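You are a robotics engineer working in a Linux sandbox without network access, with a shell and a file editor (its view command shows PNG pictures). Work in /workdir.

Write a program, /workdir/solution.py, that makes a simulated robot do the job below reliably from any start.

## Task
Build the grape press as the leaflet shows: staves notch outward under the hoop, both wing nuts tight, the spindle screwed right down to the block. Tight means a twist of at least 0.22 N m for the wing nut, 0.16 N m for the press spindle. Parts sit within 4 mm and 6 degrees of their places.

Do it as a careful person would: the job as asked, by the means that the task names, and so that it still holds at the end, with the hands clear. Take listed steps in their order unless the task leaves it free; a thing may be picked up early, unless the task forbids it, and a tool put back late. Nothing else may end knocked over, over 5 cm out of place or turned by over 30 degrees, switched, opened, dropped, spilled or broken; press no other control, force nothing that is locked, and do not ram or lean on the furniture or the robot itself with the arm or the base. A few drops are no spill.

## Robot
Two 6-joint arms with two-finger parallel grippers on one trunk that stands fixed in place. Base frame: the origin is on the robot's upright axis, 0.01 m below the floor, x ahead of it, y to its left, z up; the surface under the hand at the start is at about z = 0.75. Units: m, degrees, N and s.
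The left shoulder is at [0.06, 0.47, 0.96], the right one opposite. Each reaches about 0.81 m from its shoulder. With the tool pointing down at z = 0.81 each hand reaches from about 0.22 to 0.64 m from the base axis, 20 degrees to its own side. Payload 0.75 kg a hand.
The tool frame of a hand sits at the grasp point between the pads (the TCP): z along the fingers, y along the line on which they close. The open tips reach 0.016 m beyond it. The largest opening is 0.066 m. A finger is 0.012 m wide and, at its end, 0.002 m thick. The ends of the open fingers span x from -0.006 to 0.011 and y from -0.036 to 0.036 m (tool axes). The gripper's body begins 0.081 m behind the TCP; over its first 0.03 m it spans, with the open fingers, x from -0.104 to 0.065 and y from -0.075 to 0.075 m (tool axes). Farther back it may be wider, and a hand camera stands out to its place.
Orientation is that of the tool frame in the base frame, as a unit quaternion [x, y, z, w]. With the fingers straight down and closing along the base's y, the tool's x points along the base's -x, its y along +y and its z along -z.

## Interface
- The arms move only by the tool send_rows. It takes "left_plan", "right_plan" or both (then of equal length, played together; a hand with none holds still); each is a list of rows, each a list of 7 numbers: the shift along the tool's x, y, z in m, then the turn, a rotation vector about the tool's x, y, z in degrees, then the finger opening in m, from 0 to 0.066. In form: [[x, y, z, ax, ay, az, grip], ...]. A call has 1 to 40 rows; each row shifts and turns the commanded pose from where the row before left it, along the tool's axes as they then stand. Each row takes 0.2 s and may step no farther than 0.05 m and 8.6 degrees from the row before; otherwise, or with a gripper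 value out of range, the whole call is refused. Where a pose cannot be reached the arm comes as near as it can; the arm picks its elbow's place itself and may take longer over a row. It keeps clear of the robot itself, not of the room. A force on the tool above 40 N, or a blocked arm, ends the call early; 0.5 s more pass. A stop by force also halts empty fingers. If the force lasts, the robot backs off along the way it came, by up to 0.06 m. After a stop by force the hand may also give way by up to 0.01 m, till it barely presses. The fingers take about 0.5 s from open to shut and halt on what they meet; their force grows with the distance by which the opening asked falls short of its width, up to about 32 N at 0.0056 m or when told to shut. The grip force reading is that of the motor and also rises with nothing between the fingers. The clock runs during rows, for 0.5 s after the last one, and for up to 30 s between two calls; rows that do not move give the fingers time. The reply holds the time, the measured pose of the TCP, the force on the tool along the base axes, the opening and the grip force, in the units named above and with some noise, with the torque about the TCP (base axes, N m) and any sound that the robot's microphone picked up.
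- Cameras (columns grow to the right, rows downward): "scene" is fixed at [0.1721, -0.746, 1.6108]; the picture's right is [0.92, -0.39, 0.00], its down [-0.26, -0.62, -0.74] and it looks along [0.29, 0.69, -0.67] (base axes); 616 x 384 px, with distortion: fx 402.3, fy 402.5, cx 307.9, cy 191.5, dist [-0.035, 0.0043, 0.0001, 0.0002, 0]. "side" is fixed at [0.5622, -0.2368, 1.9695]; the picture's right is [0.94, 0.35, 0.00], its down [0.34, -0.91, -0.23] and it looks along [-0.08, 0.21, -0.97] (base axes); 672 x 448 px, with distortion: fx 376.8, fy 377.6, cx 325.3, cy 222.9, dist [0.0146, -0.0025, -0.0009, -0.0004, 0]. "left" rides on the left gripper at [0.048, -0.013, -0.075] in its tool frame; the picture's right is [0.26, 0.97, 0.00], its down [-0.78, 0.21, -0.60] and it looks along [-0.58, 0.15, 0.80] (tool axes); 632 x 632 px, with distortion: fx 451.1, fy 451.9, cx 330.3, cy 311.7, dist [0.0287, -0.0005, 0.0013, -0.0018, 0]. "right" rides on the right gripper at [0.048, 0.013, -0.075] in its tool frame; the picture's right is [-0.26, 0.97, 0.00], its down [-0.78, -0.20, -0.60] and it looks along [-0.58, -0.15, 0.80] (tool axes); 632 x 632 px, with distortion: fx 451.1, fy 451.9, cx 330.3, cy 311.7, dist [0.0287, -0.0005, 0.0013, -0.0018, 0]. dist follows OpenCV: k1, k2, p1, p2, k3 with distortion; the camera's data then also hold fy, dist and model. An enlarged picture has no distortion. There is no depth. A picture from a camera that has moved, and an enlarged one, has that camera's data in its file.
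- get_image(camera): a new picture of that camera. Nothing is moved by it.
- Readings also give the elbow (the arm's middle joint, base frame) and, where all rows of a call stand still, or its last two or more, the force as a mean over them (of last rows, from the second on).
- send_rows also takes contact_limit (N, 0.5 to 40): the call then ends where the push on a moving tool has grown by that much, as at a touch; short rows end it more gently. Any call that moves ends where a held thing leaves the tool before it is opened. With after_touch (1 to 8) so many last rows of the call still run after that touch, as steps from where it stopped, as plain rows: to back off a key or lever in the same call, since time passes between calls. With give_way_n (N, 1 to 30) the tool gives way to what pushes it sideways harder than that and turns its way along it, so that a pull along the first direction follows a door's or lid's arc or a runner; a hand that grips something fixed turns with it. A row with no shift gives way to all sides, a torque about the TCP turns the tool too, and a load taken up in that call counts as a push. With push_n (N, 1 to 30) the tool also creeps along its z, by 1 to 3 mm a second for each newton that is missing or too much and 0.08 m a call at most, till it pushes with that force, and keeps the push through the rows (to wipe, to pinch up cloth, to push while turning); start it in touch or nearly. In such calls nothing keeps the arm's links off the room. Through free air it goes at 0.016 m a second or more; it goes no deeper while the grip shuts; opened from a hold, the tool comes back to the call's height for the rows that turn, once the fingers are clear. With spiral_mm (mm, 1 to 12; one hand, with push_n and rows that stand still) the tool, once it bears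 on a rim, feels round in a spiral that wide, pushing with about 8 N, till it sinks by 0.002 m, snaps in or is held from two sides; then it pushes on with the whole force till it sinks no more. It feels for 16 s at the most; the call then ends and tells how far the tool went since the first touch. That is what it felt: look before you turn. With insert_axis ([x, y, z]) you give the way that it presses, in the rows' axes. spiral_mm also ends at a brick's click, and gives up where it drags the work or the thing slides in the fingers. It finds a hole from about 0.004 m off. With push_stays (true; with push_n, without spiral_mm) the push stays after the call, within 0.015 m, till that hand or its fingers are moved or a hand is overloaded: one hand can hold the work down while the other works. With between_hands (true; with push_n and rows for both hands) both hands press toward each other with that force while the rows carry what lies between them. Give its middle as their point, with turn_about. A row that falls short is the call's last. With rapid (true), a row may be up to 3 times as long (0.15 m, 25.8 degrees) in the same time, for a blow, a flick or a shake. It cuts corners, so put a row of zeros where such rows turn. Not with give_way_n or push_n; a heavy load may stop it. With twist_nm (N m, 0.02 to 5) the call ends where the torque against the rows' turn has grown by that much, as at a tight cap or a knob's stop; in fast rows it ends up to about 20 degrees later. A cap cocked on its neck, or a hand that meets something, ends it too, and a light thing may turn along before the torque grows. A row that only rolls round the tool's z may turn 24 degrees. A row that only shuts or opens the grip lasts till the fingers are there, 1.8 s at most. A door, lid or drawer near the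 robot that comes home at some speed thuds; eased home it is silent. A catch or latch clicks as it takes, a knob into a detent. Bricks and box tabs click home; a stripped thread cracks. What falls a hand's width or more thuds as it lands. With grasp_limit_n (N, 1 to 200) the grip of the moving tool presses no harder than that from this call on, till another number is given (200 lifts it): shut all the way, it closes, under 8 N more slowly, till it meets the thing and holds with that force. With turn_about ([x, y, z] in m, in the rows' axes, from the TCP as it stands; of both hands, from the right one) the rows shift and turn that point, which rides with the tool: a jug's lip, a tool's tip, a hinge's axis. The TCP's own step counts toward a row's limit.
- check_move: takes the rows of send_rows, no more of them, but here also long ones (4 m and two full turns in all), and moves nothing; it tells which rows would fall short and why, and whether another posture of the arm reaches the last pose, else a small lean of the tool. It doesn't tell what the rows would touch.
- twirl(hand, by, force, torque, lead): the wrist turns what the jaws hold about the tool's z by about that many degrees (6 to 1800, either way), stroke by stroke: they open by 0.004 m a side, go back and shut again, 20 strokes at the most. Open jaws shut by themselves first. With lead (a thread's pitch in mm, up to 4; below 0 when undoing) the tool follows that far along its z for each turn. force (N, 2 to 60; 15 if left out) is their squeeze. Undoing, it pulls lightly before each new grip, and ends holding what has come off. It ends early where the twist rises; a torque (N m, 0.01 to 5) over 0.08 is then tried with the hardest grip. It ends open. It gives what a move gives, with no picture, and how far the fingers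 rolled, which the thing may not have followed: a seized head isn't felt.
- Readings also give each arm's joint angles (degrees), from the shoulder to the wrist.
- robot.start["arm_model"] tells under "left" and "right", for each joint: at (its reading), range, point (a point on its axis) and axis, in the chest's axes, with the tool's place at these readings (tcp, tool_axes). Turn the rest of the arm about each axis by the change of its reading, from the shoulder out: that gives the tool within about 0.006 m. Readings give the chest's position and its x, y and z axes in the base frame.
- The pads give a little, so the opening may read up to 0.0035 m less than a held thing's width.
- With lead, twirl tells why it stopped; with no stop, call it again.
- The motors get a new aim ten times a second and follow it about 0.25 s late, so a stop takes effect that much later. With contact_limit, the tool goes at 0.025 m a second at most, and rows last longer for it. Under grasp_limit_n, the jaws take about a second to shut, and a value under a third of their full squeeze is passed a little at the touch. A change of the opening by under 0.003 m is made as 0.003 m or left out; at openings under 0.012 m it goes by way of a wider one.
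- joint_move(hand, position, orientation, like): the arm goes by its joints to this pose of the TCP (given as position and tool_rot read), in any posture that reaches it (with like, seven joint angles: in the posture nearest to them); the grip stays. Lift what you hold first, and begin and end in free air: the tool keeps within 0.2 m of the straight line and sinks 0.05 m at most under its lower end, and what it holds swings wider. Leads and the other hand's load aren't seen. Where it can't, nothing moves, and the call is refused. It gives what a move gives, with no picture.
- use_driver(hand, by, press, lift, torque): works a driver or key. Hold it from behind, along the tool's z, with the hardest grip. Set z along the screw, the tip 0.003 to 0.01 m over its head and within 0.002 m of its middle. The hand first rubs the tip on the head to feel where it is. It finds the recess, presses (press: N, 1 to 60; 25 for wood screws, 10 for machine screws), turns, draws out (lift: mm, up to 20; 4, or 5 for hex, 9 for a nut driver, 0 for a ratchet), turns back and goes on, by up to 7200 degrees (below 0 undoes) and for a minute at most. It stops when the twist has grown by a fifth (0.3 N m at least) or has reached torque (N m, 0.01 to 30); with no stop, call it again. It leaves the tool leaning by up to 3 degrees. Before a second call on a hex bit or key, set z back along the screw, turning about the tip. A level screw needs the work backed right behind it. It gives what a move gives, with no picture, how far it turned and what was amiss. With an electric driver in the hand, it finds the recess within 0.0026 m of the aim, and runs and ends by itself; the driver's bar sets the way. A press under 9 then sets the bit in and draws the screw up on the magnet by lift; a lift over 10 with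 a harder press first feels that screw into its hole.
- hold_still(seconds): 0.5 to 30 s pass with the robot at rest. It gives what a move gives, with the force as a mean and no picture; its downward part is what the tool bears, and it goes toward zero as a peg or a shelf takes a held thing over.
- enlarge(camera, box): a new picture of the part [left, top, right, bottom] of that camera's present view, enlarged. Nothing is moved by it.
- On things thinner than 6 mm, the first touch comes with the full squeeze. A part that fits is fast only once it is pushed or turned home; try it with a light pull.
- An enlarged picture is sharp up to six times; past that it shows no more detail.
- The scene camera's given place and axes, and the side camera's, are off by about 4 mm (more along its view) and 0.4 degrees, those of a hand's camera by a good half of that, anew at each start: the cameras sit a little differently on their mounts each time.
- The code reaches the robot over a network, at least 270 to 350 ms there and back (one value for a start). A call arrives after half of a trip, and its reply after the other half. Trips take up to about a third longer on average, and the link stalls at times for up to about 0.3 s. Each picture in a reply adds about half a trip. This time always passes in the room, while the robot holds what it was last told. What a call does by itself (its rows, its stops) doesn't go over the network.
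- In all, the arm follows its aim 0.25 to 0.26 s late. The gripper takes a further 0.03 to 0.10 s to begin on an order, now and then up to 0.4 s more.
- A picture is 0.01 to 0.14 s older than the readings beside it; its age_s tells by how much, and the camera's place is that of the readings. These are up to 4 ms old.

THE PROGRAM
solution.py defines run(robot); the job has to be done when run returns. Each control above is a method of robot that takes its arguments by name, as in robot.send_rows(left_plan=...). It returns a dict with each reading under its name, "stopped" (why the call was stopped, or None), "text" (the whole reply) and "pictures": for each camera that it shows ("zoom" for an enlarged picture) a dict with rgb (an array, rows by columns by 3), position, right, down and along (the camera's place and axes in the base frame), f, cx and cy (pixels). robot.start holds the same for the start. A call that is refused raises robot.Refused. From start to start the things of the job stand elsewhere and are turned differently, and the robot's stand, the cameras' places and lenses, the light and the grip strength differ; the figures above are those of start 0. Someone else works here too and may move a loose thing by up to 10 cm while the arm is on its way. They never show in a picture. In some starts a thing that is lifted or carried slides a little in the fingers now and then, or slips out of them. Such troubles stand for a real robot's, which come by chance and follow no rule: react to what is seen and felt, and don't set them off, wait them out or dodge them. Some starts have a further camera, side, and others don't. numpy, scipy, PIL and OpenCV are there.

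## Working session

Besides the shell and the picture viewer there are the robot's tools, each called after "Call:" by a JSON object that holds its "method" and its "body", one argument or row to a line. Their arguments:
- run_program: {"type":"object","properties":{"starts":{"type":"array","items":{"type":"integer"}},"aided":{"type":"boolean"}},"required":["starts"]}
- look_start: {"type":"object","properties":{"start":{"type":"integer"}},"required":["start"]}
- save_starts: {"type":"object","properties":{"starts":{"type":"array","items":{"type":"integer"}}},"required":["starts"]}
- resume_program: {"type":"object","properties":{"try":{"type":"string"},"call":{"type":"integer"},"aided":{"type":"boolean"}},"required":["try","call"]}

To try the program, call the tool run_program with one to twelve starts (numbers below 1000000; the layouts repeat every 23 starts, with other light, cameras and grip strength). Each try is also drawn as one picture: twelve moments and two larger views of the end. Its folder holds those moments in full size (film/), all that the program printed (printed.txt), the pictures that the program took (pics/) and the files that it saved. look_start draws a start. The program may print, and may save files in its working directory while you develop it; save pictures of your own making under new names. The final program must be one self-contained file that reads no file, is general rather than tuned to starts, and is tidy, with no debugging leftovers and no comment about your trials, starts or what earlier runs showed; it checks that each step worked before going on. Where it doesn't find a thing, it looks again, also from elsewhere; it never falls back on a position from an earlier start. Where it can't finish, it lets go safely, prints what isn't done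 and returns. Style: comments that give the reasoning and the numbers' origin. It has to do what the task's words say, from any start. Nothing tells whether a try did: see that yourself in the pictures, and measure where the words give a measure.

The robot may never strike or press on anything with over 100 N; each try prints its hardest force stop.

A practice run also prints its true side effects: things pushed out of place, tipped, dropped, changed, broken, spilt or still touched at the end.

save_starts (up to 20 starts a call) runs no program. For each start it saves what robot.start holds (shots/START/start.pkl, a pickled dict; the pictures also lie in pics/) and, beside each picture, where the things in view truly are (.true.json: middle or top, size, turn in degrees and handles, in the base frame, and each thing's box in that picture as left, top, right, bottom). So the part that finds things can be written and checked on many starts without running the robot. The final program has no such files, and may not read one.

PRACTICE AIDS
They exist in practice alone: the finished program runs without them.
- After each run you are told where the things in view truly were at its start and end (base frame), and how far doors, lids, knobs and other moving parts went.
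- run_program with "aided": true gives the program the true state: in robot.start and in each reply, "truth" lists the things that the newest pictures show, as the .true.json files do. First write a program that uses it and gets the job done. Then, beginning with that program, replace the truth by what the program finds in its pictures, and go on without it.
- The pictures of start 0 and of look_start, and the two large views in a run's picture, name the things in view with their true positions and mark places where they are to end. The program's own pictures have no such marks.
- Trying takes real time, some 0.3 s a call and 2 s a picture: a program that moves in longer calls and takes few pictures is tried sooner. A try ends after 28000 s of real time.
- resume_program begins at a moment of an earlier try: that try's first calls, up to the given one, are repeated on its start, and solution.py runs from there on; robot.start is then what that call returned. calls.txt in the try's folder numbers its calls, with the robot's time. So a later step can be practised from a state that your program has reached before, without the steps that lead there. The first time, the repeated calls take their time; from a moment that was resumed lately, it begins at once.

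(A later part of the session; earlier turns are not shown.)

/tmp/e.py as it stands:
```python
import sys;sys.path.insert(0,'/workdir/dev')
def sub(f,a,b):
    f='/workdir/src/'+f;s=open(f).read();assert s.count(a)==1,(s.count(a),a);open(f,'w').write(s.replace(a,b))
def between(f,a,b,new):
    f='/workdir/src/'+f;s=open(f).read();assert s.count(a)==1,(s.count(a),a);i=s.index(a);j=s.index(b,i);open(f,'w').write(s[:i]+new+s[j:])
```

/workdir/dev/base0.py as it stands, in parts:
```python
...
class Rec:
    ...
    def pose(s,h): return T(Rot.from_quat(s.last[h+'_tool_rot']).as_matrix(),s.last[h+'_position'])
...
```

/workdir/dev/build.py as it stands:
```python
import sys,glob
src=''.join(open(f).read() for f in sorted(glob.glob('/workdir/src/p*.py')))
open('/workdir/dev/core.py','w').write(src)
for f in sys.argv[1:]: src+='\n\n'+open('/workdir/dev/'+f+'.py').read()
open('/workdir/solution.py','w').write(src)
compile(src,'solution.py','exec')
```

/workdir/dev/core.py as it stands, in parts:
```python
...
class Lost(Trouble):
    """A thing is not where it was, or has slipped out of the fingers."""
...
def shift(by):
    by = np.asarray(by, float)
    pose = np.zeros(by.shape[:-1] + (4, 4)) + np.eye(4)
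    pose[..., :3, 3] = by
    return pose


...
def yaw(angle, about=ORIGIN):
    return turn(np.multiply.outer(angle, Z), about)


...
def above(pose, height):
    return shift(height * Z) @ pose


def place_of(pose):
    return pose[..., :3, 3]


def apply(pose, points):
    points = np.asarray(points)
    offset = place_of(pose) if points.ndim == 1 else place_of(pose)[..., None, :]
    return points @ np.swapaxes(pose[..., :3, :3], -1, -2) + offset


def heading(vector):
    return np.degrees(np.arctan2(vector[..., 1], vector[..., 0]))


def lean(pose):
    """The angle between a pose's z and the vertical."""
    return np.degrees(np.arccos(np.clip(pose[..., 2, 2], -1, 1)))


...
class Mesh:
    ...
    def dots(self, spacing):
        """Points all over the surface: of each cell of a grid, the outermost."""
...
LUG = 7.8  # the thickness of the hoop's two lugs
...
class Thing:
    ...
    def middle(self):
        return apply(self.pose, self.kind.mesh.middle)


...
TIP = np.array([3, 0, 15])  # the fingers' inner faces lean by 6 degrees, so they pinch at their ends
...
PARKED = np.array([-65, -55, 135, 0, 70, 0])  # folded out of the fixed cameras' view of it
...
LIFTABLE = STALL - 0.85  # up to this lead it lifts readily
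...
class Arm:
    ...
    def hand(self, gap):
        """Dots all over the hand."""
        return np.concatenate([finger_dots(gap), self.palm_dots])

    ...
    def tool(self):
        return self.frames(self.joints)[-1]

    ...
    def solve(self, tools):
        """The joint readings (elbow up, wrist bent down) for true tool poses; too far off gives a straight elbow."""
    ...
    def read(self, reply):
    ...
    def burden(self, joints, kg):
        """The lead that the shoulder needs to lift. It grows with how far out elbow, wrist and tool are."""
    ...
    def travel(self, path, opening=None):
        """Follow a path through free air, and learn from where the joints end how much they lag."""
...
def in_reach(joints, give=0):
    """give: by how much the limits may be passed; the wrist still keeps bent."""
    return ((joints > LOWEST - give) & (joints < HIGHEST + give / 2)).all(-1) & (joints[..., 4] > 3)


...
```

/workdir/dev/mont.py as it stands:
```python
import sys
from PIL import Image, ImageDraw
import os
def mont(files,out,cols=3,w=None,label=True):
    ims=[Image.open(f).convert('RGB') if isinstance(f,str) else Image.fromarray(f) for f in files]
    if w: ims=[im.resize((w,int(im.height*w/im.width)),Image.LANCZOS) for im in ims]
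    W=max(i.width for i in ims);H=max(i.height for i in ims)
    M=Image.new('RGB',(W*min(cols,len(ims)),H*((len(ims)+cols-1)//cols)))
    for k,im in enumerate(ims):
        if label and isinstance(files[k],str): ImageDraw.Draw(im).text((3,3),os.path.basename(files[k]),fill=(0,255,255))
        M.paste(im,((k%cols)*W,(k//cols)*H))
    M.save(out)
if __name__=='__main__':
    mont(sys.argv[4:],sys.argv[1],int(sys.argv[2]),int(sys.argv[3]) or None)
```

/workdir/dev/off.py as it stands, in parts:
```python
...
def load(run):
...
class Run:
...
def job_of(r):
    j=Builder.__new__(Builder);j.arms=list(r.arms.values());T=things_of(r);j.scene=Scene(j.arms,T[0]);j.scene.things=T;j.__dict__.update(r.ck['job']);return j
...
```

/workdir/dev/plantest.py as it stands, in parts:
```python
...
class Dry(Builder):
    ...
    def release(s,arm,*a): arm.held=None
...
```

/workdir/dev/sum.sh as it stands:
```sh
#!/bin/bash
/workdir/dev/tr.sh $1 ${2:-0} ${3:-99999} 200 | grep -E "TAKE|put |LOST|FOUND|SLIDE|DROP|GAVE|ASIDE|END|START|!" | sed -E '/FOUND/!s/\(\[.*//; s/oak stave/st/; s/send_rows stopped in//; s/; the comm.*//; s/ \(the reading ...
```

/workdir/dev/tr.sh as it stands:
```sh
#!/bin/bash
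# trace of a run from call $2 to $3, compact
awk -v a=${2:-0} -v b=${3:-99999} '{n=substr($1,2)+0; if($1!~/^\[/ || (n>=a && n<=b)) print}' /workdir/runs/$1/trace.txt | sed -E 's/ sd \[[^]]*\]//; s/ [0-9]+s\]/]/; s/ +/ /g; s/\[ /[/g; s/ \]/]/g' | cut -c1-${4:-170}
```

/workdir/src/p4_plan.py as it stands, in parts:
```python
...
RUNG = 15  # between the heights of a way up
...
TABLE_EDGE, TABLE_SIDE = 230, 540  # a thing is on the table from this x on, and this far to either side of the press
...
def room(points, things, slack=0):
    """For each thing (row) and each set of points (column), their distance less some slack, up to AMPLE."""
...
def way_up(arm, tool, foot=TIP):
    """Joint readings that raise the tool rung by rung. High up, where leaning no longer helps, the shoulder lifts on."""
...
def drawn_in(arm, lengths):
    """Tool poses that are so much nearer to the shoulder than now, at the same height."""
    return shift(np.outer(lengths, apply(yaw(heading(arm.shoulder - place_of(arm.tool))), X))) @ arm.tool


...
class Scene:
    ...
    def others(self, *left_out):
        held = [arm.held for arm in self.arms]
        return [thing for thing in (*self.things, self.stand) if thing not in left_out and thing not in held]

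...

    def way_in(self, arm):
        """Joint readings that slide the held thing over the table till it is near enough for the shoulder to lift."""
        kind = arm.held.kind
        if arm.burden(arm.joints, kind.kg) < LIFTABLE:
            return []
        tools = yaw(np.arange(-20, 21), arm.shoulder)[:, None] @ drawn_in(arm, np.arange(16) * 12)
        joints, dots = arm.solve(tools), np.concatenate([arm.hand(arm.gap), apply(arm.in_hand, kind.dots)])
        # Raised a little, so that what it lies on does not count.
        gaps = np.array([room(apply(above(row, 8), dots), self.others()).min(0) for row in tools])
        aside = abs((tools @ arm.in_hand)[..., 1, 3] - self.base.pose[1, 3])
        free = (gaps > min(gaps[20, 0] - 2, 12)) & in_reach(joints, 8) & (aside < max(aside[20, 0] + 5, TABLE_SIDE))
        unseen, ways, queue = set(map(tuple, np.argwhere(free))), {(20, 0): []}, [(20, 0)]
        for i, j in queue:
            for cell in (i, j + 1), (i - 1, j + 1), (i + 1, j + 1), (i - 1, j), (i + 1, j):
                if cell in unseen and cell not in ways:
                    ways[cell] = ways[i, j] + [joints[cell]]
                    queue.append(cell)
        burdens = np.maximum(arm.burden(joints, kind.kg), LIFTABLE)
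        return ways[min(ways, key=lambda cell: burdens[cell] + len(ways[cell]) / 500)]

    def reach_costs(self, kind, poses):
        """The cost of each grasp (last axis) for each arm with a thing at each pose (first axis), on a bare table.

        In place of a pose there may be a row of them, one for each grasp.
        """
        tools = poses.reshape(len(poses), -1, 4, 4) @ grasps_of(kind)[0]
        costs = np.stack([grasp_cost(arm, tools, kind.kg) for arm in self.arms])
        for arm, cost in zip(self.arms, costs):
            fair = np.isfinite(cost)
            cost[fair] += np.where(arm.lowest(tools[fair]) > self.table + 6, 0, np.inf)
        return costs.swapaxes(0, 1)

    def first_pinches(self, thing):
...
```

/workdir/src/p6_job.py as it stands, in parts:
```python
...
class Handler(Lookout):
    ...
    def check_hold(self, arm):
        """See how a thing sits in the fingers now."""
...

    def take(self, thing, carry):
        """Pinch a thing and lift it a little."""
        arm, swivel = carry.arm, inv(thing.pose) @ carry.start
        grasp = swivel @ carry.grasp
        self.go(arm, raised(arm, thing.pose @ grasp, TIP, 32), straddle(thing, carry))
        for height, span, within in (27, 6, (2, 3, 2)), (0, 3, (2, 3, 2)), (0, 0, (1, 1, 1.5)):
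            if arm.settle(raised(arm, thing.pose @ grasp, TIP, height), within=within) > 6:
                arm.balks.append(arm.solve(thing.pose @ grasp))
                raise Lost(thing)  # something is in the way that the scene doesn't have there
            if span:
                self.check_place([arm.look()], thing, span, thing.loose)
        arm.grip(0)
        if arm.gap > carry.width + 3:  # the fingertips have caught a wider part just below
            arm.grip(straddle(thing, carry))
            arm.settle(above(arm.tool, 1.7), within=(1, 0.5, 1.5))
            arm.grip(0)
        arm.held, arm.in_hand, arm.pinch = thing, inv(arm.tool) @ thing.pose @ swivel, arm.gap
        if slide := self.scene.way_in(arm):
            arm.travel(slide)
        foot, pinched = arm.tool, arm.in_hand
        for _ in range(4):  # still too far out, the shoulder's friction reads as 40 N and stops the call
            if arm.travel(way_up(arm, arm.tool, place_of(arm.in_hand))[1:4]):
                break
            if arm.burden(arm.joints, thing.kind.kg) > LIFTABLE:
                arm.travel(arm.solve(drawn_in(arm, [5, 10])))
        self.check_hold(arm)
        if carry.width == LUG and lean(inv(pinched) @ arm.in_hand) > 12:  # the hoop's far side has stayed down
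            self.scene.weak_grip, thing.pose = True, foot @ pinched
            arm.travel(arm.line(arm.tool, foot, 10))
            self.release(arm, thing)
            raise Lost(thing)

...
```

```bash
cd /workdir; dev/tr.sh 064_start78 290 352 190 | head -70
```

```text
[291] LEFT [39.6 -39.7 35.3 0.6 -45.7]
[291] CKPT oak stave real 731 cpu 157
[294] inspected oak stave [-179. 221.2 -0.4 0.2 113.5]
[294] TAKE oak stave left 8.0 swivel 0 [-3. 0. 88.5] tilt 22 cost 14.8 final True at [-179. 221.2 -0.4 0.2 113.5] ([0.323, 0.195, 0.789], 117.0, 0, [0.741, 0.836])
[296] settle 0.9 1 [-0. 0.3 -0.9 0.3 0.4 0.] q [58.3 13.8 113.4 -28.1 54. 103.]
[297] check_place sup 0.68 n 185 [-0.3 -0.4 0.1 0. -0. 0.1]
[298] settle 0.7 1 [-0.1 -0.6 -0.3 0.3 0.1 -0.4] q [58.5 17.1 114.8 -30.1 49.9 106.]
[299] check_place sup 0.73 n 235 [-0.2 0.1 0.2 0.2 -0.1 0.]
[299] settle 0.8 0 [0.2 -0.6 -0.6 0.1 0.2 -0.4] q [58.5 17.1 114.8 -30.1 49.9 106.]
[300] grip 0 gap 7.1
[302] check_hold sup 0.82 n 160 [-0.2 -0.9 1.1 -0.3 0.1 0.5]
[302] check_hold sup 0.81 n 160 [-0.9 -0.8 0.6 -0.2 0.5 0.7]
[302] PUT oak stave [38.7 38.7 36. 0. 45.] gap 7.1
[305] settle 1.6 2 [0.8 -0.3 1.3 -0.2 -0.3 0.] q [42.4 46.2 36.7 -0.5 68.7 2.5]
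[307] check_hold sup 0.72 n 304 [0.5 0.4 -0.4 0.3 -0.2 0.4]
[307] check_hold sup 0.71 n 304 [0.5 0.5 -0.5 0.3 -0.3 0.4]
[308] settle 1.3 1 [0. 0.3 -1.3 -0. -0.1 -0.1] q [42.6 46.7 36.7 -0.9 68.7 3.1]
[310] settle 2.3 2 [0.2 0.5 2.3 0.1 -0.1 -0.1] q [42.6 53.5 34.8 -1. 67.7 3.1]
[312] check_hold sup 0.71 n 296 [-0.7 -0.5 -0.2 0.1 -0.1 0.]
[312] check_hold sup 0.73 n 282 [-1. -0.5 -0.6 0.1 0. 0.]
[315] settle 1.0 3 [0.6 -0.5 0.6 0. 0.1 0.1] q [42.6 53.9 34.8 -1. 67.5 3.3]
[317] ! send_rows stopped in row 2 (left hand): the force on the tool passed its limit at 40 N (the readings are from after the stop); the commanded pose is now the measured one
[319] settle 0.6 4 [0.1 -0.3 0.5 -0.3 -0.2 0.2] q [42.6 53.9 37. -1. 65.4 3.4]
[320] lower [0.7 0.2 -5.1 0.4 -0.2 0.1]
[321] ! send_rows stopped in row 5 (left hand): the force on the tool passed its limit at 40 N (the readings are from after the stop); the commanded pose is now the measured one
[321] lower [0.9 -1. 13.9 -0. -0.3 0.]
[322] ! send_rows stopped in row 6 (left hand): the force on the tool passed its limit at 40 N (the readings are from after the stop); the commanded pose is now the measured one
[322] lower [1.2 -2.3 18.2 -0.4 -0.3 0.1]
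[323] ! send_rows stopped in row 6 (left hand): the force on the tool passed its limit at 40 N (the readings are from after the stop); the commanded pose is now the measured one
[323] lower [1.1 -0.9 14.1 -0.1 -0.3 0.]
[325] check_hold sup 0.79 n 250 [-0. -0.7 -0.2 0.1 1. 0.2]
[325] check_hold sup 0.80 n 249 [-0. -0.8 -0.2 0.1 1. 0.3]
[325] misfit [0.7 14.3 0.9 0.2]
[326] ! send_rows stopped in row 3 (left hand): the force on the tool passed its limit at 40 N (the readings are from after the stop); the commanded pose is now the measured one
[326] settle 0.9 1 [0.1 -0.6 0.6 0.4 0.4 -0.2] q [42.6 54.3 35.7 -1.1 66.1 3.3]
[328] check_hold sup 0.80 n 264 [-0.3 -0.2 -0.2 0.1 -0. 0.]
[328] check_hold sup 0.80 n 264 [-0.3 -0.2 -0.2 0.1 -0. 0.1]
[329] ! send_rows stopped in row 2 (left hand): the force on the tool passed its limit at 40 N (the readings are from after the stop); the commanded pose is now the measured one
[329] settle 0.4 1 [0.2 -0.1 -0.4 0.2 0. -0.3] q [42.6 53.4 38.4 -1.3 63.9 3.3]
[330] lower [-0.1 0.6 -6.3 0.6 -0. -0.]
[331] ! send_rows stopped in row 5 (left hand): the force on the tool passed its limit at 40 N (the readings are from after the stop); the commanded pose is now the measured one
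[331] lower [0. 0.7 10.7 0.5 -0. -0.]
[332] ! send_rows stopped in row 5 (left hand): the force on the tool passed its limit at 40 N (the readings are from after the stop); the commanded pose is now the measured one
[332] lower [0.2 0.5 12. 0.2 -0. 0.]
[333] ! send_rows stopped in row 3 (left hand): the force on the tool passed its limit at 40 N (the readings are from after the stop); the commanded pose is now the measured one
[333] lower [0.1 3.7 4.9 0.6 -0. -0.]
[335] check_hold sup 0.81 n 230 [0.2 0. 0.2 -0.1 -2.4 0.2]
[335] check_hold sup 0.81 n 230 [0.2 0. 0.2 -0.1 -2.4 0.2]
[335] misfit [0.5 4.7 1.8 0.1]
[336] settle 0.8 1 [-0.4 -0.7 0.1 -0.1 -0.1 0.] q [42.6 56.7 30.8 -1. 70.4 3.7]
[338] check_hold sup 0.83 n 264 [0.1 0.2 -0.2 0.1 -0.2 -0.1]
[338] check_hold sup 0.82 n 264 [0.1 0.2 -0.2 0.1 -0.2 -0.1]
[339] settle 0.2 1 [-0. 0. -0.2 0. 0. -0.] q [42.6 57.6 29.5 -1.1 71.2 3.6]
[340] lower [0.3 1.1 -4.9 0.5 -0.1 -0.]
[341] ! send_rows stopped in row 10 (left hand): the force on the tool passed its limit at 40 N (the readings are from after the stop); the commanded pose is now the measured one
[341] lower [0.3 -1.1 9.1 -0.4 -0.2 -0.1]
[342] lower [0.1 -2.2 0.3 -0.4 0.1 0.]
[344] check_hold sup 0.80 n 197 [-0.2 -0.3 -0.2 -0.1 1.6 -0.]
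[344] check_hold sup 0.81 n 196 [-0.3 -0.3 -0.2 -0.1 1.6 0.]
[344] misfit [0.1 0.5 1.2 0.]
[344] put True 42
[346] grip 22.6 gap 22.4
[349] LEFT [38.3 38.3 36.1 0. 41.6]
[349] CKPT oak stave real 812 cpu 167
[350] ! send_rows stopped in row 8 (left hand): the force on the tool passed its limit at 40 N (the readings are from after the stop); the commanded pose is now the measured one
```

```bash
cd /workdir; python3 dev/build.py; cat > dev/top.py <<'E'
from off import *
def top(s,extra=(),out='/tmp/m.png',k=0.9):
    im=np.full((int(800*k),int(1300*k),3),255,np.uint8)
    def uv(p): return np.int32(np.c_[(650-p[...,1])*k,(950-p[...,0])*k])
    for t in s.things:
        for u in uv(apply(t.pose,t.kind.mesh.dots(4))): cv2.circle(im,tuple(map(int,u)),1,(90,90,90),-1)
    for pts,c in extra:
        for u in uv(pts): cv2.circle(im,tuple(map(int,u)),1,c,-1)
    cv2.imwrite(out,im)
E
cat > dev/t2.py <<'E'
from top import *
r=Run('064_start80',897);j=job_of(r);s=j.scene
for a in j.arms: a.joints=PARKED+0.
for t in s.things:
    if t.seat is None: print(t.kind.name,t.middle.round(),lean(t.pose).round())
top(s)
E
timeout 100 dev/py t2.py
```

```text
press base [546. -35. 842.] 0.0
leaflet [849. -23. 878.] 0.0
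stave rack [539. 275. 754.] 0.0
press beam [ 732. -253.  757.] 0.0
spindle holder [ 630. -376.  760.] 0.0
wing nut [ 454. -451.  757.] 0.0
wing nut [ 425. -382.  757.] 0.0
press spindle [ 667. -374.  761.] 75.0
```

View /tmp/m.png

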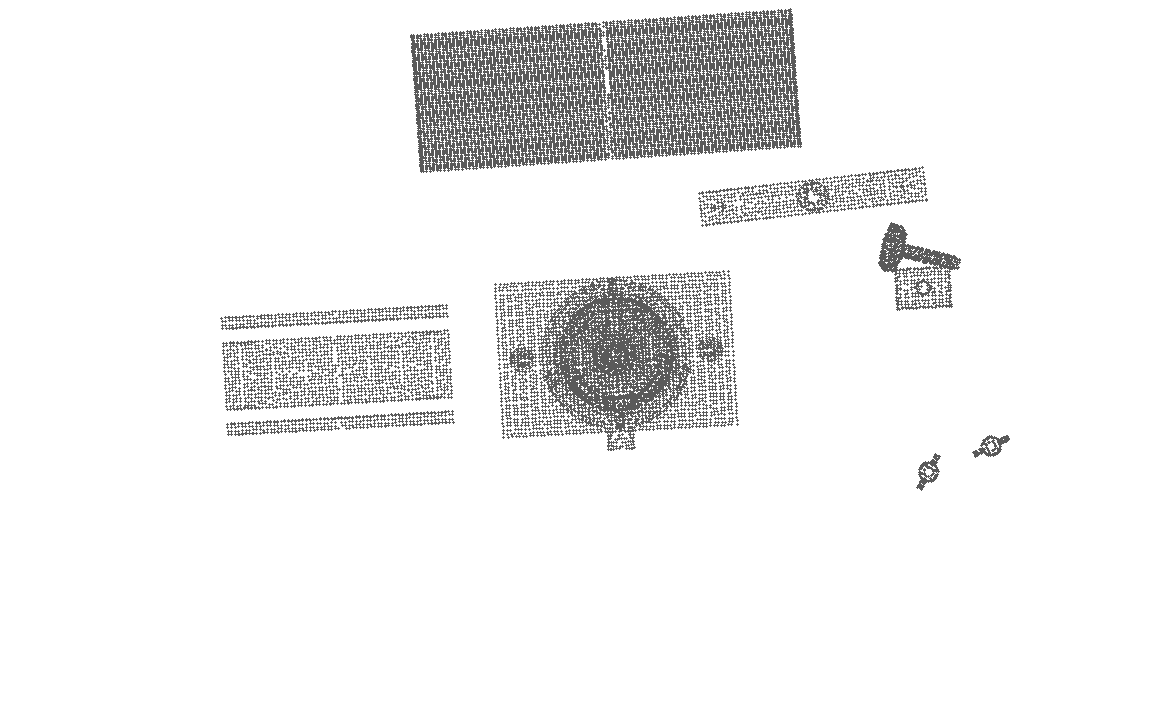

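```bash
cd /workdir; cat dev/plantest.py; grep -n "BEAM = \|^BEAM\|class Lost\|class Blocked\|class Trouble" -A6 src/p1_shapes.py | head -60; grep -h "SLIDE" runs/0[4-6]*/trace.txt | awk '{printf "%s:%.2f>%.2f ", $4,$5,$6}'
```

```text
"dry run of the planner: plantest.py what seed layouts...   (what: letters of psHbBnS; F = each stave falls once)"
from off import *
def middle_of(k,p): d=apply(p,k.mesh.corners);return (d.min(0)+d.max(0))/2
Arm.travel=Arm.follow=Arm.settle=lambda *a,**k:True
class Dry(Builder):
    def __init__(s,n,seed):
        s.rng=rng=np.random.default_rng([n,seed]);L=pickle.load(open('layouts.pkl','rb'))[n%23];M=pickle.load(open('stands.pkl','rb'))[n];st=pickle.load(open('/workdir/shots/0/start.pkl','rb'))
        s.arms=[Arm(Fake(st),h) for h in('left','right')];P=M@L['press'];s.scene=sc=Scene(s.arms,Thing(BASE,P));s.out=[];s.fall=0
        for a in s.arms:
            a.joints=PARKED+0.
            if seed: a.faults[:12]=rng.normal(size=12)*[1,1,1,.1,.1,.2,.4,.5,.5,2,2,2]
        sc.things+=[Thing(RACK,P@shift([0,310,0])),Thing(HOLDER,P@shift([55,-345,0]))]
        for t in L['things']:
            if t['name'] in('leaflet','copper coil'): continue
            k=KINDS[t['name']];c=np.r_[apply(M,np.array(t['centre'])*1000)[:2],sc.table];t['yaw']+=heading(M[:3,0])
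            if k is not SPINDLE: sc.things.append(Thing(k,shift(c)@yaw(t['yaw']+(90 if k in(HOOP,BEAM) else 0))))
            elif t['centre'][2]*1000-sc.table>30: sc.things.append(Thing(k,P@shift([55,-345,0])))
            else:
                ps=[shift(c-middle_of(k,p)*[1,1,0])@p for p in yaw(rng.uniform(0,360,60))@k.rests[0]]
                sc.things.append(Thing(k,max(ps,key=lambda p:min(0,room(apply(p,k.dots)[None],sc.things).min()))))
        ls=[Thing(LEAFLET,P@shift([x,y,0])) for x in(190,205,225) for y in(-50,0,-100,-75,-25)]
        sc.things.append(max(ls,key=lambda l:min(8,min(room(apply(t.pose,t.kind.dots)[None],[l]).min() for t in sc.things))))
    def inspect(s,arm,thing,near):
        if next(s.scene.viewpoints(arm,thing.body,near),None) is None: s.out.append('NOVIEW')
    def take(s,thing,c):
        a=c.arm;sw=round(heading((c.start@inv(thing.pose))[:3,0]));width=c.width;a.joints=q=a.solve(c.start@c.grasp);a.held,a.in_hand,a.gap=thing,inv(c.grasp),width;r=a.solve(c.target@c.grasp)
        w=s.scene.way_in(a);b=a.burden(w[-1] if w else q,thing.kind.kg)
        s.out.append(f"{thing.kind.name.split()[-1][:2]}{a.name[0].upper()}{width:.0f}{'>%d'%(c.target[0,3]/10) if not c.final else '='+str(round(heading((inv(s.scene.base.pose)@c.target)[:3,0])/45)%8) if thing.kind is STAVE else ''}"+(f'~{sw}' if sw else '')+(f'[e{q[2]:.0f}]' if q[2]<50 else '')+(f'[E{r[2]:.0f}]' if r[2]<50 else '')+(f'[b{b:.1f}]' if b>3.7 else ''))
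        if s.fall and thing.kind.name in s.fall and not hasattr(thing,'fell'):
            thing.fell=1;a.held=None;k=thing.kind
            for _ in range(200):
                i=s.rng.integers(1,len(k.rests));p=shift(np.r_[thing.middle[:2]+s.rng.normal(size=2)*30,s.scene.table])@yaw(s.rng.uniform(0,360))@k.rests[i]
                for h in (0,18):
                    g=room(apply(above(p,h),k.dots)[None],s.scene.others(thing)).min()
                    if -.5<g<(1 if h else 99): thing.pose=above(p,h);s.out.append(f'FELL{i}');raise Lost(thing)
    def find_again(s,*a): pass
    def shove(s,t):
        a,o,T,p=s.scene.plan_shove(t);s.out.append(f'SHOVE{(place_of(p)-place_of(t.pose))[:2].round()}');t.pose=p;raise Lost(t)
    def set_down(s,arm,spot): s.put(arm,spot,0);arm.held=None
    def put(s,arm,seat,depth): arm.held.pose=seat;arm.joints=arm.solve(seat@inv(arm.in_hand));return True
    def start_nut(s,arm,seat):
        s.put(arm,seat,0);s.out.append(f'sw{s.swings(arm,arm.held,yaw(WAYS[0],place_of(seat))@arm.tool,6)[0]}');return True
    def release(s,arm,*a): arm.held=None
    def leave(s,arm,fall=0): arm.held.pose=above(arm.held.pose,-fall);arm.held=None
    def screw_down(s,th):
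        arm=st=None;A=[]
        for i in range(5):
            arm,st,a=s.best_stroke(th,arm,st,False);th.pose=th.pose@yaw(-a);A.append(a)
        s.out.append(f'turn{np.mean(A):.0f}')
if __name__=='__main__':
  for n in [int(a) for a in sys.argv[3:]] or range(23):
    j=Dry(n,int(sys.argv[2]));t=time.time();sc=j.scene;P=sc.base.pose;w=sys.argv[1];j.fall='oak stave pressing block'*('F' in w)
    done={PLATE:[P@shift(TRAY_TOP*Z)],STAVE:j.upright(36*Z,45)@shift(STAVE_RADIUS*X),HOOP:[P@shift(117*Z)],BLOCK:[P@shift(65.4*Z)],BEAM:[P@shift(COLLAR_TOP*Z)],NUT:P@shift([[0,105,181.3],[0,-105,181.3]]),SPINDLE:[]}
    for c,f,k in zip('psHbBnS',(j.lay_plate,j.stand_staves,j.slip_on_hoop,j.stand_block,j.lay_beam,j.screw_on_nuts,j.screw_in_spindle),done):
        try:
            if c in w: f();continue
        except Trouble as e:
            j.out.append(f'**{str(e)[:16]}**')
            for a in j.arms: a.held=None
        for th,p in zip([x for x in sc.things if x.kind is k],done[k]): th.pose=th.seat=p
    print(n,place_of(P)[:2].round(),f'{time.time()-t:.0f}s',' '.join(j.out),flush=True)
29:class Trouble(Exception):
30-    """A step did not work; the text says which."""
31-
32-
33:class Blocked(Trouble):
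34-    """An arm does not get through where the way should be free."""
35-
36-
37:class Lost(Trouble):
38-    """A thing is not where it was, or has slipped out of the fingers."""
39-
40-    def __init__(self, thing):
41-        super().__init__(f'the {thing.kind.name} keeps getting lost')
42-        self.thing = thing
43-
--
201:BEAM_THICK, BOSS_TOP, KNOB_FOOT, KNOB_TOP = 16, 22, 70.8, 82.9
202-NUT_LEAD_IN, SPINDLE_LEAD_IN = 2, 26  # so far they slide on before the thread takes
203-LUG = 7.8  # the thickness of the hoop's two lugs
204-RACK_HIGH, HOLDER_HIGH, LEAFLET_HIGH = 18, 28.4, 268
205-
206-
207-def base_mesh():
--
338:BEAM = Kind('press beam', beam_mesh(),
339-            [box(-18, 18, -125, 125, 0, BEAM_THICK), tube(0, 16, 0, BOSS_TOP)], 180, RED,
340-            across(8, 36, [0]) + across(20.5, 32, range(15, 180, 15), 6), [ORIGIN, 90 * Y], kg=0.3)
341-NUT = Kind('wing nut', nut_mesh(), [tube(0, 10, 0, 12.7), box(-20.6, 20.6, -2.2, 2.2, 8, 22.5)], 180, OCHRE,
342-           across(7, 19.4, [90]) + across(16, 41.2, [0], 12),
343-           [ORIGIN, 123 * X, (96.4, -12.7, 11.2), (96.4, 12.7, -11.2), 180 * X])
344-SPINDLE = Kind('press spindle', spindle_mesh(), [tube(0, 7, 0, 71), tube(0, 26.3, KNOB_FOOT, KNOB_TOP)], 60,
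1:3.76>3.66 1:3.69>3.61 2:3.76>3.58 1:3.68>3.59 2:3.68>3.59 4:4.01>3.65 4:4.00>3.64 2:3.80>3.62 1:3.73>3.63 3:3.66>3.58 4:3.92>3.57 9:3.93>3.57 7:4.04>3.59 4:4.02>3.65 6:4.15>3.60 6:4.15>3.59 6:4.18>3.62 3:3.93>3.65 4:3.85>3.67 5:3.99>3.62 1:3.75>3.66 1:3.68>3.59 1:3.67>3.58 1:3.74>3.65 1:3.68>3.59 2:3.78>3.60 5:4.13>3.67 1:3.84>3.75 5:4.07>3.98 5:4.09>3.64 2:3.79>3.60 4:4.02>3.65 16:4.10>3.56 1:4.08>3.99 4:3.93>3.57 2:3.80>3.63 10:4.15>3.61 6:3.96>3.60 4:3.67>3.58 1:4.08>3.98 1:3.65>3.57 4:3.85>3.66 5:3.99>3.62 1:3.75>3.65 2:3.78>3.60 1:3.68>3.59 2:3.75>3.57 5:4.09>3.63 9:3.94>3.58 1:3.70>3.61 2:3.78>3.60 2:3.80>3.63 4:4.00>3.63 5:4.07>3.61 4:3.93>3.57 3:3.88>3.63 11:4.16>3.61 1:3.74>3.65 2:3.77>3.59 4:3.94>3.65 6:3.96>3.60 3:3.68>3.59 4:3.85>3.67 5:4.00>3.63 1:3.68>3.60 1:3.75>3.65 5:4.07>3.63 1:4.06>3.97 2:3.82>3.65 5:4.08>3.63 
```

```bash
cd /workdir; S=$(cd dev; python3 -c "
import pickle;print(*sorted(pickle.load(open('stands.pkl','rb'))))"); echo $S | wc -w; timeout 560 dev/py plantest.py B 1 $S > /tmp/B0.txt; wc -l /tmp/B0.txt; grep -E "\[b|\*\*|\[e|SHOVE" /tmp/B0.txt
```

```text
120
120 /tmp/B0.txt
2 [ 548. -132.] 1s beR36[e44]
11 [565. -28.] 1s beR32[b3.8]
20 [622. -21.] 8s **no hand can get **
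25 [522.  72.] 1s beR32[e46]
30 [585. -42.] 1s beR32[b3.8]
34 [565. -28.] 1s beR32[b3.8]
43 [579. -77.] 3s spR53 beR32[e50]
48 [ 548. -132.] 1s beR36[e44]
57 [565. -28.] 1s beR32[e41][b3.9]
66 [622. -21.] 8s **no hand can get **
71 [ 548. -132.] 1s beR36[e45]
84 [562. -32.] 1s beR32[e46][E50]
89 [622. -21.] 8s **no hand can get **
94 [ 548. -132.] 1s beR36[e44]
100 [515. -91.] 0s beR32[b3.8]
112 [622. -21.] 9s **no hand can get **
158 [622. -21.] 9s **no hand can get **
181 [622. -21.] 8s **no hand can get **
204 [622. -21.] 8s **no hand can get **
333 [565. -28.] 1s beR32[b3.8]
1000 [565. -28.] 1s beR32[b3.8]
2048 [528. -30.] 1s beR32[b3.7]
900001 [565. -28.] 1s beR32[b3.9]
```

```bash
cd /workdir; for r in $(ls -d runs/0[4-6]* | xargs -n1 basename); do n=${r##*start}; dev/sum.sh $r 2>/dev/null | grep -A1 "^\[[0-9]*\] press beam" | tr '\n' ' ' | sed -E 's/swivel 0 \[[^]]*\]//g; s/press beam//g; s/final (True|False) at//g; s/\[[0-9]+\] wing.*//' | awk -v r=$r -v n=$n '/ F/{print r, n%23, $0}' | cut -c1-260; done
```

```text
044_start28 5 [555]  right 32  tilt 38 cost 24.6  [184.5 -386.4 0.6 0.4 5.5]  [562] SLIDE 7 4.03 3.59 [582]  left 32  tilt 53 cost 8.6  [-168.4 -253.8 0.3 0.4 158.8]  [592] SLIDE 4 4.01 3.64 -- [612]  left 32  tilt 53 cost 13.6  [-167.9 -270. 0. 0.3 159.8]  [6
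050_start34 11 [787]  right 32  tilt 45 cost 25.8  [165.3 -228.1 0.4 0.2 3.4]  [793] SLIDE 5 4.06 3.97 F F F F F 
052_start34 11 [788]  right 32  tilt 45 cost 25.8  [164.5 -228.2 -0.4 0.1 3.3]  [798] SLIDE 1 4.08 3.99 F F F F F >22 
055_start51 5 [599]  right 32  tilt 45 cost 29.1  [184.4 -387.6 0.3 0.2 5.4]  [605] SLIDE 6 3.96 3.59 F F F F F >18 
055_start57 11 [672]  right 32  tilt 45 cost 25.6  [164.3 -228.3 -0.4 0.4 3.4]  [679] SLIDE 1 4.07 3.98 F F >16 
062_start74 5 [625]  right 32  tilt 45 cost 29.7  [184.3 -386.3 0.1 0.3 5.3]  [631] SLIDE 6 3.96 3.59 F >16 
064_start80 11 [900]  right 32  tilt 45 cost 25.5  [163.8 -228.2 0.1 0.1 3.4]  [907] SLIDE 1 4.06 3.97 F F -- [927]  right 32  tilt 38 cost 17.6  [144.5 -231.7 -0.7 0.2 15.2]  F F F F F F F F F F F F F F [951] ASIDE  F F F F F F 
```

```bash
cd /workdir; rm -rf /workdir/dev/src_bak16; cp -r src dev/src_bak16; python3 - <<'E'
exec(open('/tmp/e.py').read())
between('p4_plan.py','    def way_in(self, arm):','    def reach_costs','''    def way_in(self, arm):
        """Joint readings that slide the held thing over the table till it is near enough for the shoulder to lift.

        The way is sought on a grid of steps round the shoulder, towards it, and about the fingertips.
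        """
        kind = arm.held.kind
        if arm.burden(arm.joints, kind.kg) < LIFTABLE:
            return []
        inward, start = apply(yaw(heading(arm.shoulder - place_of(arm.tool))), X), (20, 0, 10)
        tools = (yaw(np.arange(-20, 21), arm.shoulder)[:, None, None] @ shift(np.outer(np.arange(16) * 12, inward))[:, None]
                 @ yaw(np.arange(-50, 51, 5), apply(arm.tool, TIP)) @ arm.tool)
        joints, dots = arm.solve(tools), np.concatenate([arm.hand(arm.gap), apply(arm.in_hand, kind.dots)])
        aside, burdens = abs((tools @ arm.in_hand)[..., 1, 3] - self.base.pose[1, 3]), arm.burden(joints, kind.kg)
        unseen = in_reach(joints, 8) & (aside < max(aside[start] + 5, TABLE_SIDE))
        unseen &= joints[..., 2] > min(arm.joints[2] - 1, 60)

        def gap(cell):  # raised a little, so that what the thing lies on does not count
            return room(apply(above(tools[cell], 8), dots)[None], self.others()).min()

        ways, queue, needed, unseen[start] = {start: []}, [start], min(gap(start) - 2, 12), False
        for cell in queue:
            if burdens[cell] < LIFTABLE:
                break
            near = np.argwhere(unseen & (abs(joints - joints[cell]).max(-1) < 25))
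            for step in map(tuple, near[abs(near - cell).max(1) == 1]):
                unseen[step] = False
                if gap(step) > needed:
                    ways[step] = ways[cell] + [joints[step]]
                    queue.append(step)
        return ways[min(ways, key=lambda cell: max(burdens[cell], LIFTABLE) + norm(np.subtract(cell, start)) / 500)]

''')
E
python3 dev/build.py; sed -i "s/(f'\[b{b:.1f}\]' if b>3.7 else '')/(f'[b{b:.1f}]' if b>3.7 else '')+(f'[w{len(w)} {(w[-1]-q).round()}]' if w else '')/" dev/plantest.py; timeout 560 dev/py plantest.py B 1 2 5 11 25 30 34 43 57 84 100 2048 900001 0 1 3 4 6 7 8 9 10 12 13 14 15 16 17 18 19 21 22
```

```text
2 [ 548. -132.] 1s beR36[e44][w6 [  7. -15.  32. -34. -15.  47.]]
5 [489.  99.] 1s beR32[E43][w4 [  3. -11.  24.  13. -20.  -3.]]
11 [565. -28.] 1s beR32[w10 [-10.  -8.  18.  48.  28. -88.]]
25 [522.  72.] 1s beR32[e46][w5 [ -7. -16.  34. -49. -19.  41.]]
30 [585. -42.] 1s beR32[w7 [-4. -4.  8. -7. -9. 15.]]
34 [565. -28.] 1s beR32[w10 [-10.  -8.  18.  47.  29. -87.]]
43 [579. -77.] 4s spR53 beR32[e50][w10 [ -4. -12.  25. -44.  -2.  66.]]
57 [565. -28.] 2s beR32[e41][w11 [ -7. -14.  28.  41.  16. -86.]]
84 [562. -32.] 1s beR32[e46][E50][w6 [ -0. -15.  32.   7. -16.  -7.]]
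100 [515. -91.] 1s beR32[w9 [-9. -7. 14. -1. -7.  1.]]
2048 [528. -30.] 1s beR32[w6 [  7.  -6.  13. -15.  -3.  20.]]
900001 [565. -28.] 0s beR32[b3.9][w2 [-0. -5. 11.  6. -6. -6.]]
0 [509.  56.] 0s beR32
1 [528. -29.] 0s beR32[w3 [-0. -7. 14.  8. -6. -9.]]
3 [485. -96.] 0s beR32
4 [487.  -7.] 0s beR32[w1 [ 0. -2.  4. -4. -1.  4.]]
6 [531.   3.] 0s beR32
7 [535.   8.] 0s beR32
8 [515. -91.] 0s beR32[w2 [ -3.  -4.   9.  13.  -4. -22.]]
9 [507.  -9.] 1s beR32[w4 [ -4.  -9.  20. -53.  -6.  50.]]
10 [505.  34.] 0s beR32[w1 [-0. -5. 11. -5. -6.  4.]]
12 [ 527. -104.] 0s beR32
13 [495. -27.] 0s beR32[w2 [-0. -4.  9.  6. -4. -6.]]
14 [515. -50.] 0s beR36[w1 [-0. -2.  4.  3. -2. -3.]]
15 [562. -32.] 1s beR32[w5 [ -1. -11.  24.  25.  -8. -27.]]
16 [487. -66.] 0s beR36[w1 [-1. -2.  4. -2. -5. -2.]]
17 [535.  35.] 0s beR32[w1 [ 1. -2.  5.  4. -5. -1.]]
18 [ 551. -140.] 0s beR36
19 [556. -60.] 0s beR32[w3 [  1. -10.  21.  39. -17. -29.]]
21 [516. -29.] 0s beR32
22 [511.  -4.] 0s beR32
```

```bash
cd /workdir; python3 - <<'E'
exec(open('/tmp/e.py').read())
between('p4_plan.py','        ways, queue, needed, unseen[start]','    def reach_costs','''        def effort(cell):
            return norm(np.subtract(cell, start) * [1, 1, 2.5])

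        ways, rim, needed, unseen[start] = {start: []}, [start], min(gap(start) - 2, 12), False
        while rim and burdens[cell := min(rim, key=effort)] > LIFTABLE:
            rim.remove(cell)
            near = np.argwhere(unseen & (abs(joints - joints[cell]).max(-1) < 25))
            for step in map(tuple, near[abs(near - cell).max(1) == 1]):
                unseen[step] = False
                if gap(step) > needed:
                    ways[step] = ways[cell] + [joints[step]]
                    rim.append(step)
        return ways[min(ways, key=lambda cell: max(burdens[cell], LIFTABLE) + effort(cell) / 500)]

''')
between('p6_job.py','        if slide := self.scene.way_in(arm):','        self.check_hold(arm)\n        if carry.width == LUG','''        pinched = arm.in_hand
        foot = self.lift(arm)
''')
sub('p6_job.py','''    def take(self, thing, carry):''','''    def lift(self, arm):
        """Lift a thing that has just been pinched, if need be after sliding it nearer; gives the tool pose before that."""
        thing, posture = arm.held, arm.joints
        for _ in range(8):  # far out, the joints' friction reads as 40 N and stops a call now and then
            slide = self.scene.way_in(arm)
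            if not slide or arm.travel(slide):
                foot = arm.tool
                if arm.travel(way_up(arm, foot, place_of(arm.in_hand))[1:4]) or arm.tool[2, 3] > foot[2, 3] + RUNG:
                    return foot
                if arm.burden(arm.joints, thing.kind.kg) > LIFTABLE - 0.1:
                    arm.travel(arm.solve(drawn_in(arm, [4, 8])))
        arm.balks.append(posture)
        thing.pose = arm.tool @ arm.in_hand
        self.release(arm, thing)
        raise Lost(thing)

    def take(self, thing, carry):''')
sub('p4_plan.py','''        inward, start = apply(yaw(heading(arm.shoulder - place_of(arm.tool))), X), (20, 0, 10)
        tools = (yaw(np.arange(-20, 21), arm.shoulder)[:, None, None] @ shift(np.outer(np.arange(16) * 12, inward))[:, None]
                 @ yaw(np.arange(-50, 51, 5), apply(arm.tool, TIP)) @ arm.tool)
''','''        swivels, start = inv(arm.tool) @ yaw(np.arange(-50, 51, 5), apply(arm.tool, TIP)) @ arm.tool, (20, 0, 10)
        tools = yaw(np.arange(-20, 21), arm.shoulder)[:, None, None] @ drawn_in(arm, np.arange(16) * 12)[:, None] @ swivels
''')
E
python3 dev/build.py; timeout 560 dev/py plantest.py B 1 2 5 11 25 30 34 43 57 84 100 2048 900001 1 8 9 10 15 19; sed -n 60,105p src/p6_job.py
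```

```text
2 [ 548. -132.] 1s beR36[e44][w6 [  7. -15.  32. -34. -15.  47.]]
5 [489.  99.] 1s beR32[E43][w5 [ -4. -10.  21.  17. -10. -15.]]
11 [565. -28.] 1s beR32[w10 [-10.  -8.  18.  48.  28. -88.]]
25 [522.  72.] 1s beR32[e46][w5 [ -6. -15.  32. -38. -15.  34.]]
30 [585. -42.] 1s beR32[w7 [-4. -4.  8. -7. -9. 15.]]
34 [565. -28.] 1s beR32[w10 [-10.  -8.  18.  47.  29. -87.]]
43 [579. -77.] 5s spR53 beR32[e50][w15 [-14. -14.  30.   0. -16.  -0.]]
57 [565. -28.] 3s beR32[e41][w20 [-16. -18.  37. -34. -17.  46.]]
84 [562. -32.] 1s beR32[e46][E50][w6 [ -0. -15.  32.   7. -16.  -7.]]
100 [515. -91.] 1s beR32[w9 [-9. -7. 14. -1. -7.  1.]]
2048 [528. -30.] 1s beR32[w6 [  7.  -6.  13. -15.  -3.  20.]]
900001 [565. -28.] 0s beR32[b3.9][w2 [-0. -5. 11.  6. -6. -6.]]
1 [528. -29.] 0s beR32[w3 [-0. -7. 14.  8. -6. -9.]]
8 [515. -91.] 0s beR32[w2 [ -3.  -4.   9.  13.  -4. -22.]]
9 [507.  -9.] 0s beR32[w4 [ -4.  -9.  20. -53.  -6.  50.]]
10 [505.  34.] 0s beR32[w2 [ 2. -5. 10. -2. -2.  6.]]
15 [562. -32.] 1s beR32[w5 [ -1. -11.  24.  25.  -8. -27.]]
19 [556. -60.] 0s beR32[w4 [ -1.  -9.  19.  19.  -2. -22.]]
        views, others = self.close_views(arm, thing), self.scene.bodies()
        # It can slide between the pads, swing about the closing line, and spin where it is held by a round part.
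        tips, freedom = arm.tool @ shift(TIP), np.array([1, 0.4, 1, 0.7, 2, 0.7])
        slid, arm.pinch = arm.gap < arm.pinch - 3, arm.gap  # so far that the fingers have a thinner part of it
        fit = locate(views, [thing.body], tips, slid * np.array([10, 0, 28, 6, 30, 6]), (1 + 4 * slid) * freedom, others, 8)
        for enough, frame, span in ((1, tips, [8, 0, 8, 4, 20, 4]), (PLAIN, thing.pose, [2, 2, 2, 2, 2, 36]),
                                    (FAINT, tips, [15, 0, 15, 12, 50, 8])):
            if fit.support < enough:
                wide = locate(views, [thing.body], frame, span, 5 * freedom, others)
                fit = wide if wide.support > fit.support + 0.08 and merit(wide) > merit(fit) else fit
        thing.pose = fit.move @ thing.pose
        arm.in_hand = inv(arm.tool) @ thing.pose

    def lift(self, arm):
        """Lift a thing that has just been pinched, if need be after sliding it nearer; gives the tool pose before that."""
        thing, posture = arm.held, arm.joints
        for _ in range(8):  # far out, the joints' friction reads as 40 N and stops a call now and then
            slide = self.scene.way_in(arm)
            if not slide or arm.travel(slide):
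                foot = arm.tool
                if arm.travel(way_up(arm, foot, place_of(arm.in_hand))[1:4]) or arm.tool[2, 3] > foot[2, 3] + RUNG:
                    return foot
                if arm.burden(arm.joints, thing.kind.kg) > LIFTABLE - 0.1:
                    arm.travel(arm.solve(drawn_in(arm, [4, 8])))
        arm.balks.append(posture)
        thing.pose = arm.tool @ arm.in_hand
        self.release(arm, thing)
        raise Lost(thing)

    def take(self, thing, carry):
        """Pinch a thing and lift it a little."""
        arm, swivel = carry.arm, inv(thing.pose) @ carry.start
        grasp = swivel @ carry.grasp
        self.go(arm, raised(arm, thing.pose @ grasp, TIP, 32), straddle(thing, carry))
        for height, span, within in (27, 6, (2, 3, 2)), (0, 3, (2, 3, 2)), (0, 0, (1, 1, 1.5)):
            if arm.settle(raised(arm, thing.pose @ grasp, TIP, height), within=within) > 6:
                arm.balks.append(arm.solve(thing.pose @ grasp))
                raise Lost(thing)  # something is in the way that the scene doesn't have there
            if span:
                self.check_place([arm.look()], thing, span, thing.loose)
        arm.grip(0)
        if arm.gap > carry.width + 3:  # the fingertips have caught a wider part just below
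            arm.grip(straddle(thing, carry))
            arm.settle(above(arm.tool, 1.7), within=(1, 0.5, 1.5))
            arm.grip(0)
        arm.held, arm.in_hand, arm.pinch = thing, inv(arm.tool) @ thing.pose @ swivel, arm.gap
```

```bash
cd /workdir; for r in $(ls -d runs/0[3-6]* | xargs -n1 basename); do [ -f runs/$r/trace.txt ] && dev/tr.sh $r 0 99999 200 | awk -v r=$r '/TAKE/{k=$4" "$6} /settle/{q=$0; sub(/.*q /,"",q)} p{ n2=substr($1,2)+0; print r,k,q,s,(($0~/passed its limit/ && n2==n+1)?"STOP":""); p=0} /SLIDE/{s=sprintf("%d %.2f",$3,$4); n=substr($1,2)+0; p=1}'; done | sort -k6,6n | awk '$6<62' | cut -c1-110
```

```text
062_start71 hoop 4.1 [21.4 68.4 42. -28.1 29.2 44.] 3 3.88 
038_start26 hoop 7.8 [30.6 66.4 43. 23.4 15. -28.2] 6 3.95 
038_start26 hoop 7.8 [30.6 66.4 43. 24.4 15.4 -29.1] 6 3.95 
038_start26 hoop 7.8 [30.7 64.7 43.4 23.9 14.6 -28.6] 8 3.96 
038_start26 hoop 7.8 [30.4 66.1 43.6 21.4 14.7 -25.6] 8 3.94 
038_start26 hoop 7.8 [30.6 66. 43.7 23.2 14.8 -27.7] 7 3.94 
038_start26 hoop 7.8 [30.6 66.1 43.7 23.9 14.9 -29.1] 7 3.94 
038_start26 hoop 7.8 [30.8 66.1 43.7 24.7 14.8 -29.3] 7 3.94 
038_start26 hoop 7.8 [30.8 65.9 43.8 22.9 14.8 -27.] 8 3.94 
038_start26 hoop 7.8 [30.1 66.1 43.9 22.6 14.3 -27.2] 8 3.94 
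038_start26 hoop 7.8 [30.7 65.9 43.9 23.1 14.7 -28.] 7 3.94 
038_start26 hoop 7.8 [30.1 66.1 44. 23. 14.6 -27.7] 8 3.94 
038_start26 hoop 7.8 [30.8 65.8 44.1 24. 14.7 -28.9] 7 3.93 
055_start48 beam 36 [0.5 65.8 46. 8.8 30.6 -15.5] 10 4.15 
062_start71 beam 36 [0.5 64.4 46.5 8.7 31.8 -15.1] 11 4.16 
055_start48 hoop 4.1 [23.5 67.5 46.9 -39.7 29.8 60.3] 2 3.80 
064_start82 hoop 4.1 [18.3 66.4 47. 41.8 29.1 -51.1] 2 3.82 
044_start28 beam 32 [61.9 67.3 47.1 48.3 23.4 -62.7] 6 4.18 
044_start28 beam 32 [59.5 67.3 47.8 56.6 28.3 -74.9] 6 4.15 
038_start25 beam 32 [26.1 66.8 48.1 -58. 32. 73.3] 6 4.13 
061_start64 hoop 4.1 [28.5 68. 49. -50.2 20.3 64.] 2 3.80 
044_start28 beam 32 [61.2 66.5 49.6 54. 22.9 -68.9] 6 4.15 STOP
050_start43 beam 32 [3.7 63.1 50.1 0.3 29.7 4.6] 16 4.10 
045_start49 beam 32 [-15.1 64.2 50.2 -28.5 24.4 -143.] 5 4.13 
059_start61 beam 32 [-3.1 64.5 50.9 36.7 28.7 130.1] 5 4.09 
064_start79 beam 32 [22.1 64.6 50.9 66.4 38.9 -84.1] 5 4.07 
050_start38 beam 32 [-3.6 64.2 51.2 40. 29.3 126.8] 5 4.09 
038_start25 beam 32 [11.7 67.5 51.7 84.4 21.9 -99.4] 6 4.12 
064_start82 beam 32 [6.4 60.8 52.2 17.1 31.4 -18.9] 5 4.08 
062_start72 hoop 4.1 [30.3 67.1 53.2 -64.6 18.6 78.8] 1 3.74 
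061_start50 beam 36 [18.1 62.4 53.3 -41.3 47.7 80.2] 9 3.94 
043_start14 hoop 4.1 [21.6 61.5 53.4 -37.6 38.8 56.] 1 3.69 
062_start73 beam 36 [18.1 61.3 53.4 -40.3 48.7 78.8] 4 3.94 
044_start27 beam 36 [18.4 62.3 53.5 -42.1 48.2 80.9] 9 3.93 
052_start34 beam 32 [20.2 62.8 53.5 -25.3 21.5 -143.9] 1 4.08 
055_start57 beam 32 [20.3 63.8 53.6 -28.4 20. -140.6] 1 4.08 
059_start60 hoop 4.1 [19.4 61.3 54.9 25.9 34.5 -47.6] 1 3.68 
044_start28 beam 32 [18.8 59.9 55. -8.8 28. 11.] 7 4.04 
045_start37 hoop 4.1 [21.9 62.2 55.1 -42.3 36. 60.9] 1 3.67 
050_start34 beam 32 [16.3 61.9 55.3 12. 17.9 167.5] 5 4.07 
050_start42 beam 32 [-7. 64.6 55.4 68.1 29.6 -85.6] 4 4.02 
061_start65 beam 32 [-2.1 63.8 55.9 52.1 14.9 -58.8] 5 4.07 
064_start80 beam 32 [16.4 61.4 55.9 11.4 17.3 168.3] 1 4.06 
064_start79 hoop 4.1 [11.9 58.1 56.1 17.9 34.9 -21.9] 1 3.68 
044_start28 beam 32 [59. 63.5 56.4 66.4 26.6 -86.4] 4 4.02 
043_start10 beam 32 [30.6 63.5 56.5 -55.1 63.2 107.9] 1 3.76 
045_start33 beam 32 [30.8 63. 56.7 -55. 63.9 107.9] 1 3.75 
043_start19 beam 32 [-6.7 62.7 56.8 66.6 28.8 -83.9] 4 4.01 
061_start65 beam 32 [-6.6 63.6 56.9 68.8 28. -86.4] 4 4.00 
043_start19 beam 32 [-6.8 62.6 57.4 67.7 28.5 -84.4] 4 4.00 
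064_start79 beam 32 [30.8 61.8 57.6 -55.5 64. 107.6] 1 3.75 
059_start56 beam 32 [30.5 61.6 57.9 -54.9 63.3 107.3] 1 3.75 
055_start51 beam 32 [10.9 61.6 58.2 49.8 28.8 109.1] 6 3.96 
062_start74 beam 32 [11. 60.1 58.9 48.4 29. 110.7] 6 3.96 
058_start52 hoop 4.1 [19.5 60.2 59. 26. 23.6 -38.] 1 3.65 
050_start38 beam 32 [-14.7 61.9 59.4 64.2 55.5 -103.5] 2 3.79 
059_start55 beam 32 [11.1 62.2 60.1 -63.1 14. 70.8] 5 3.99 
064_start78 beam 32 [11. 61.2 60.5 -60.1 14. 67.5] 5 4.00 
044_start32 beam 32 [11.1 61.2 60.7 -62.6 14. 70.1] 5 3.99 
044_start24 beam 32 [8.1 57.1 61.2 33.2 29.6 -45.4] 4 3.92 
062_start70 beam 32 [8.2 56. 61.3 31.7 30.4 -44.] 4 3.93 
055_start47 beam 32 [8.2 56.1 61.5 32.3 30. -44.1] 4 3.93 
```

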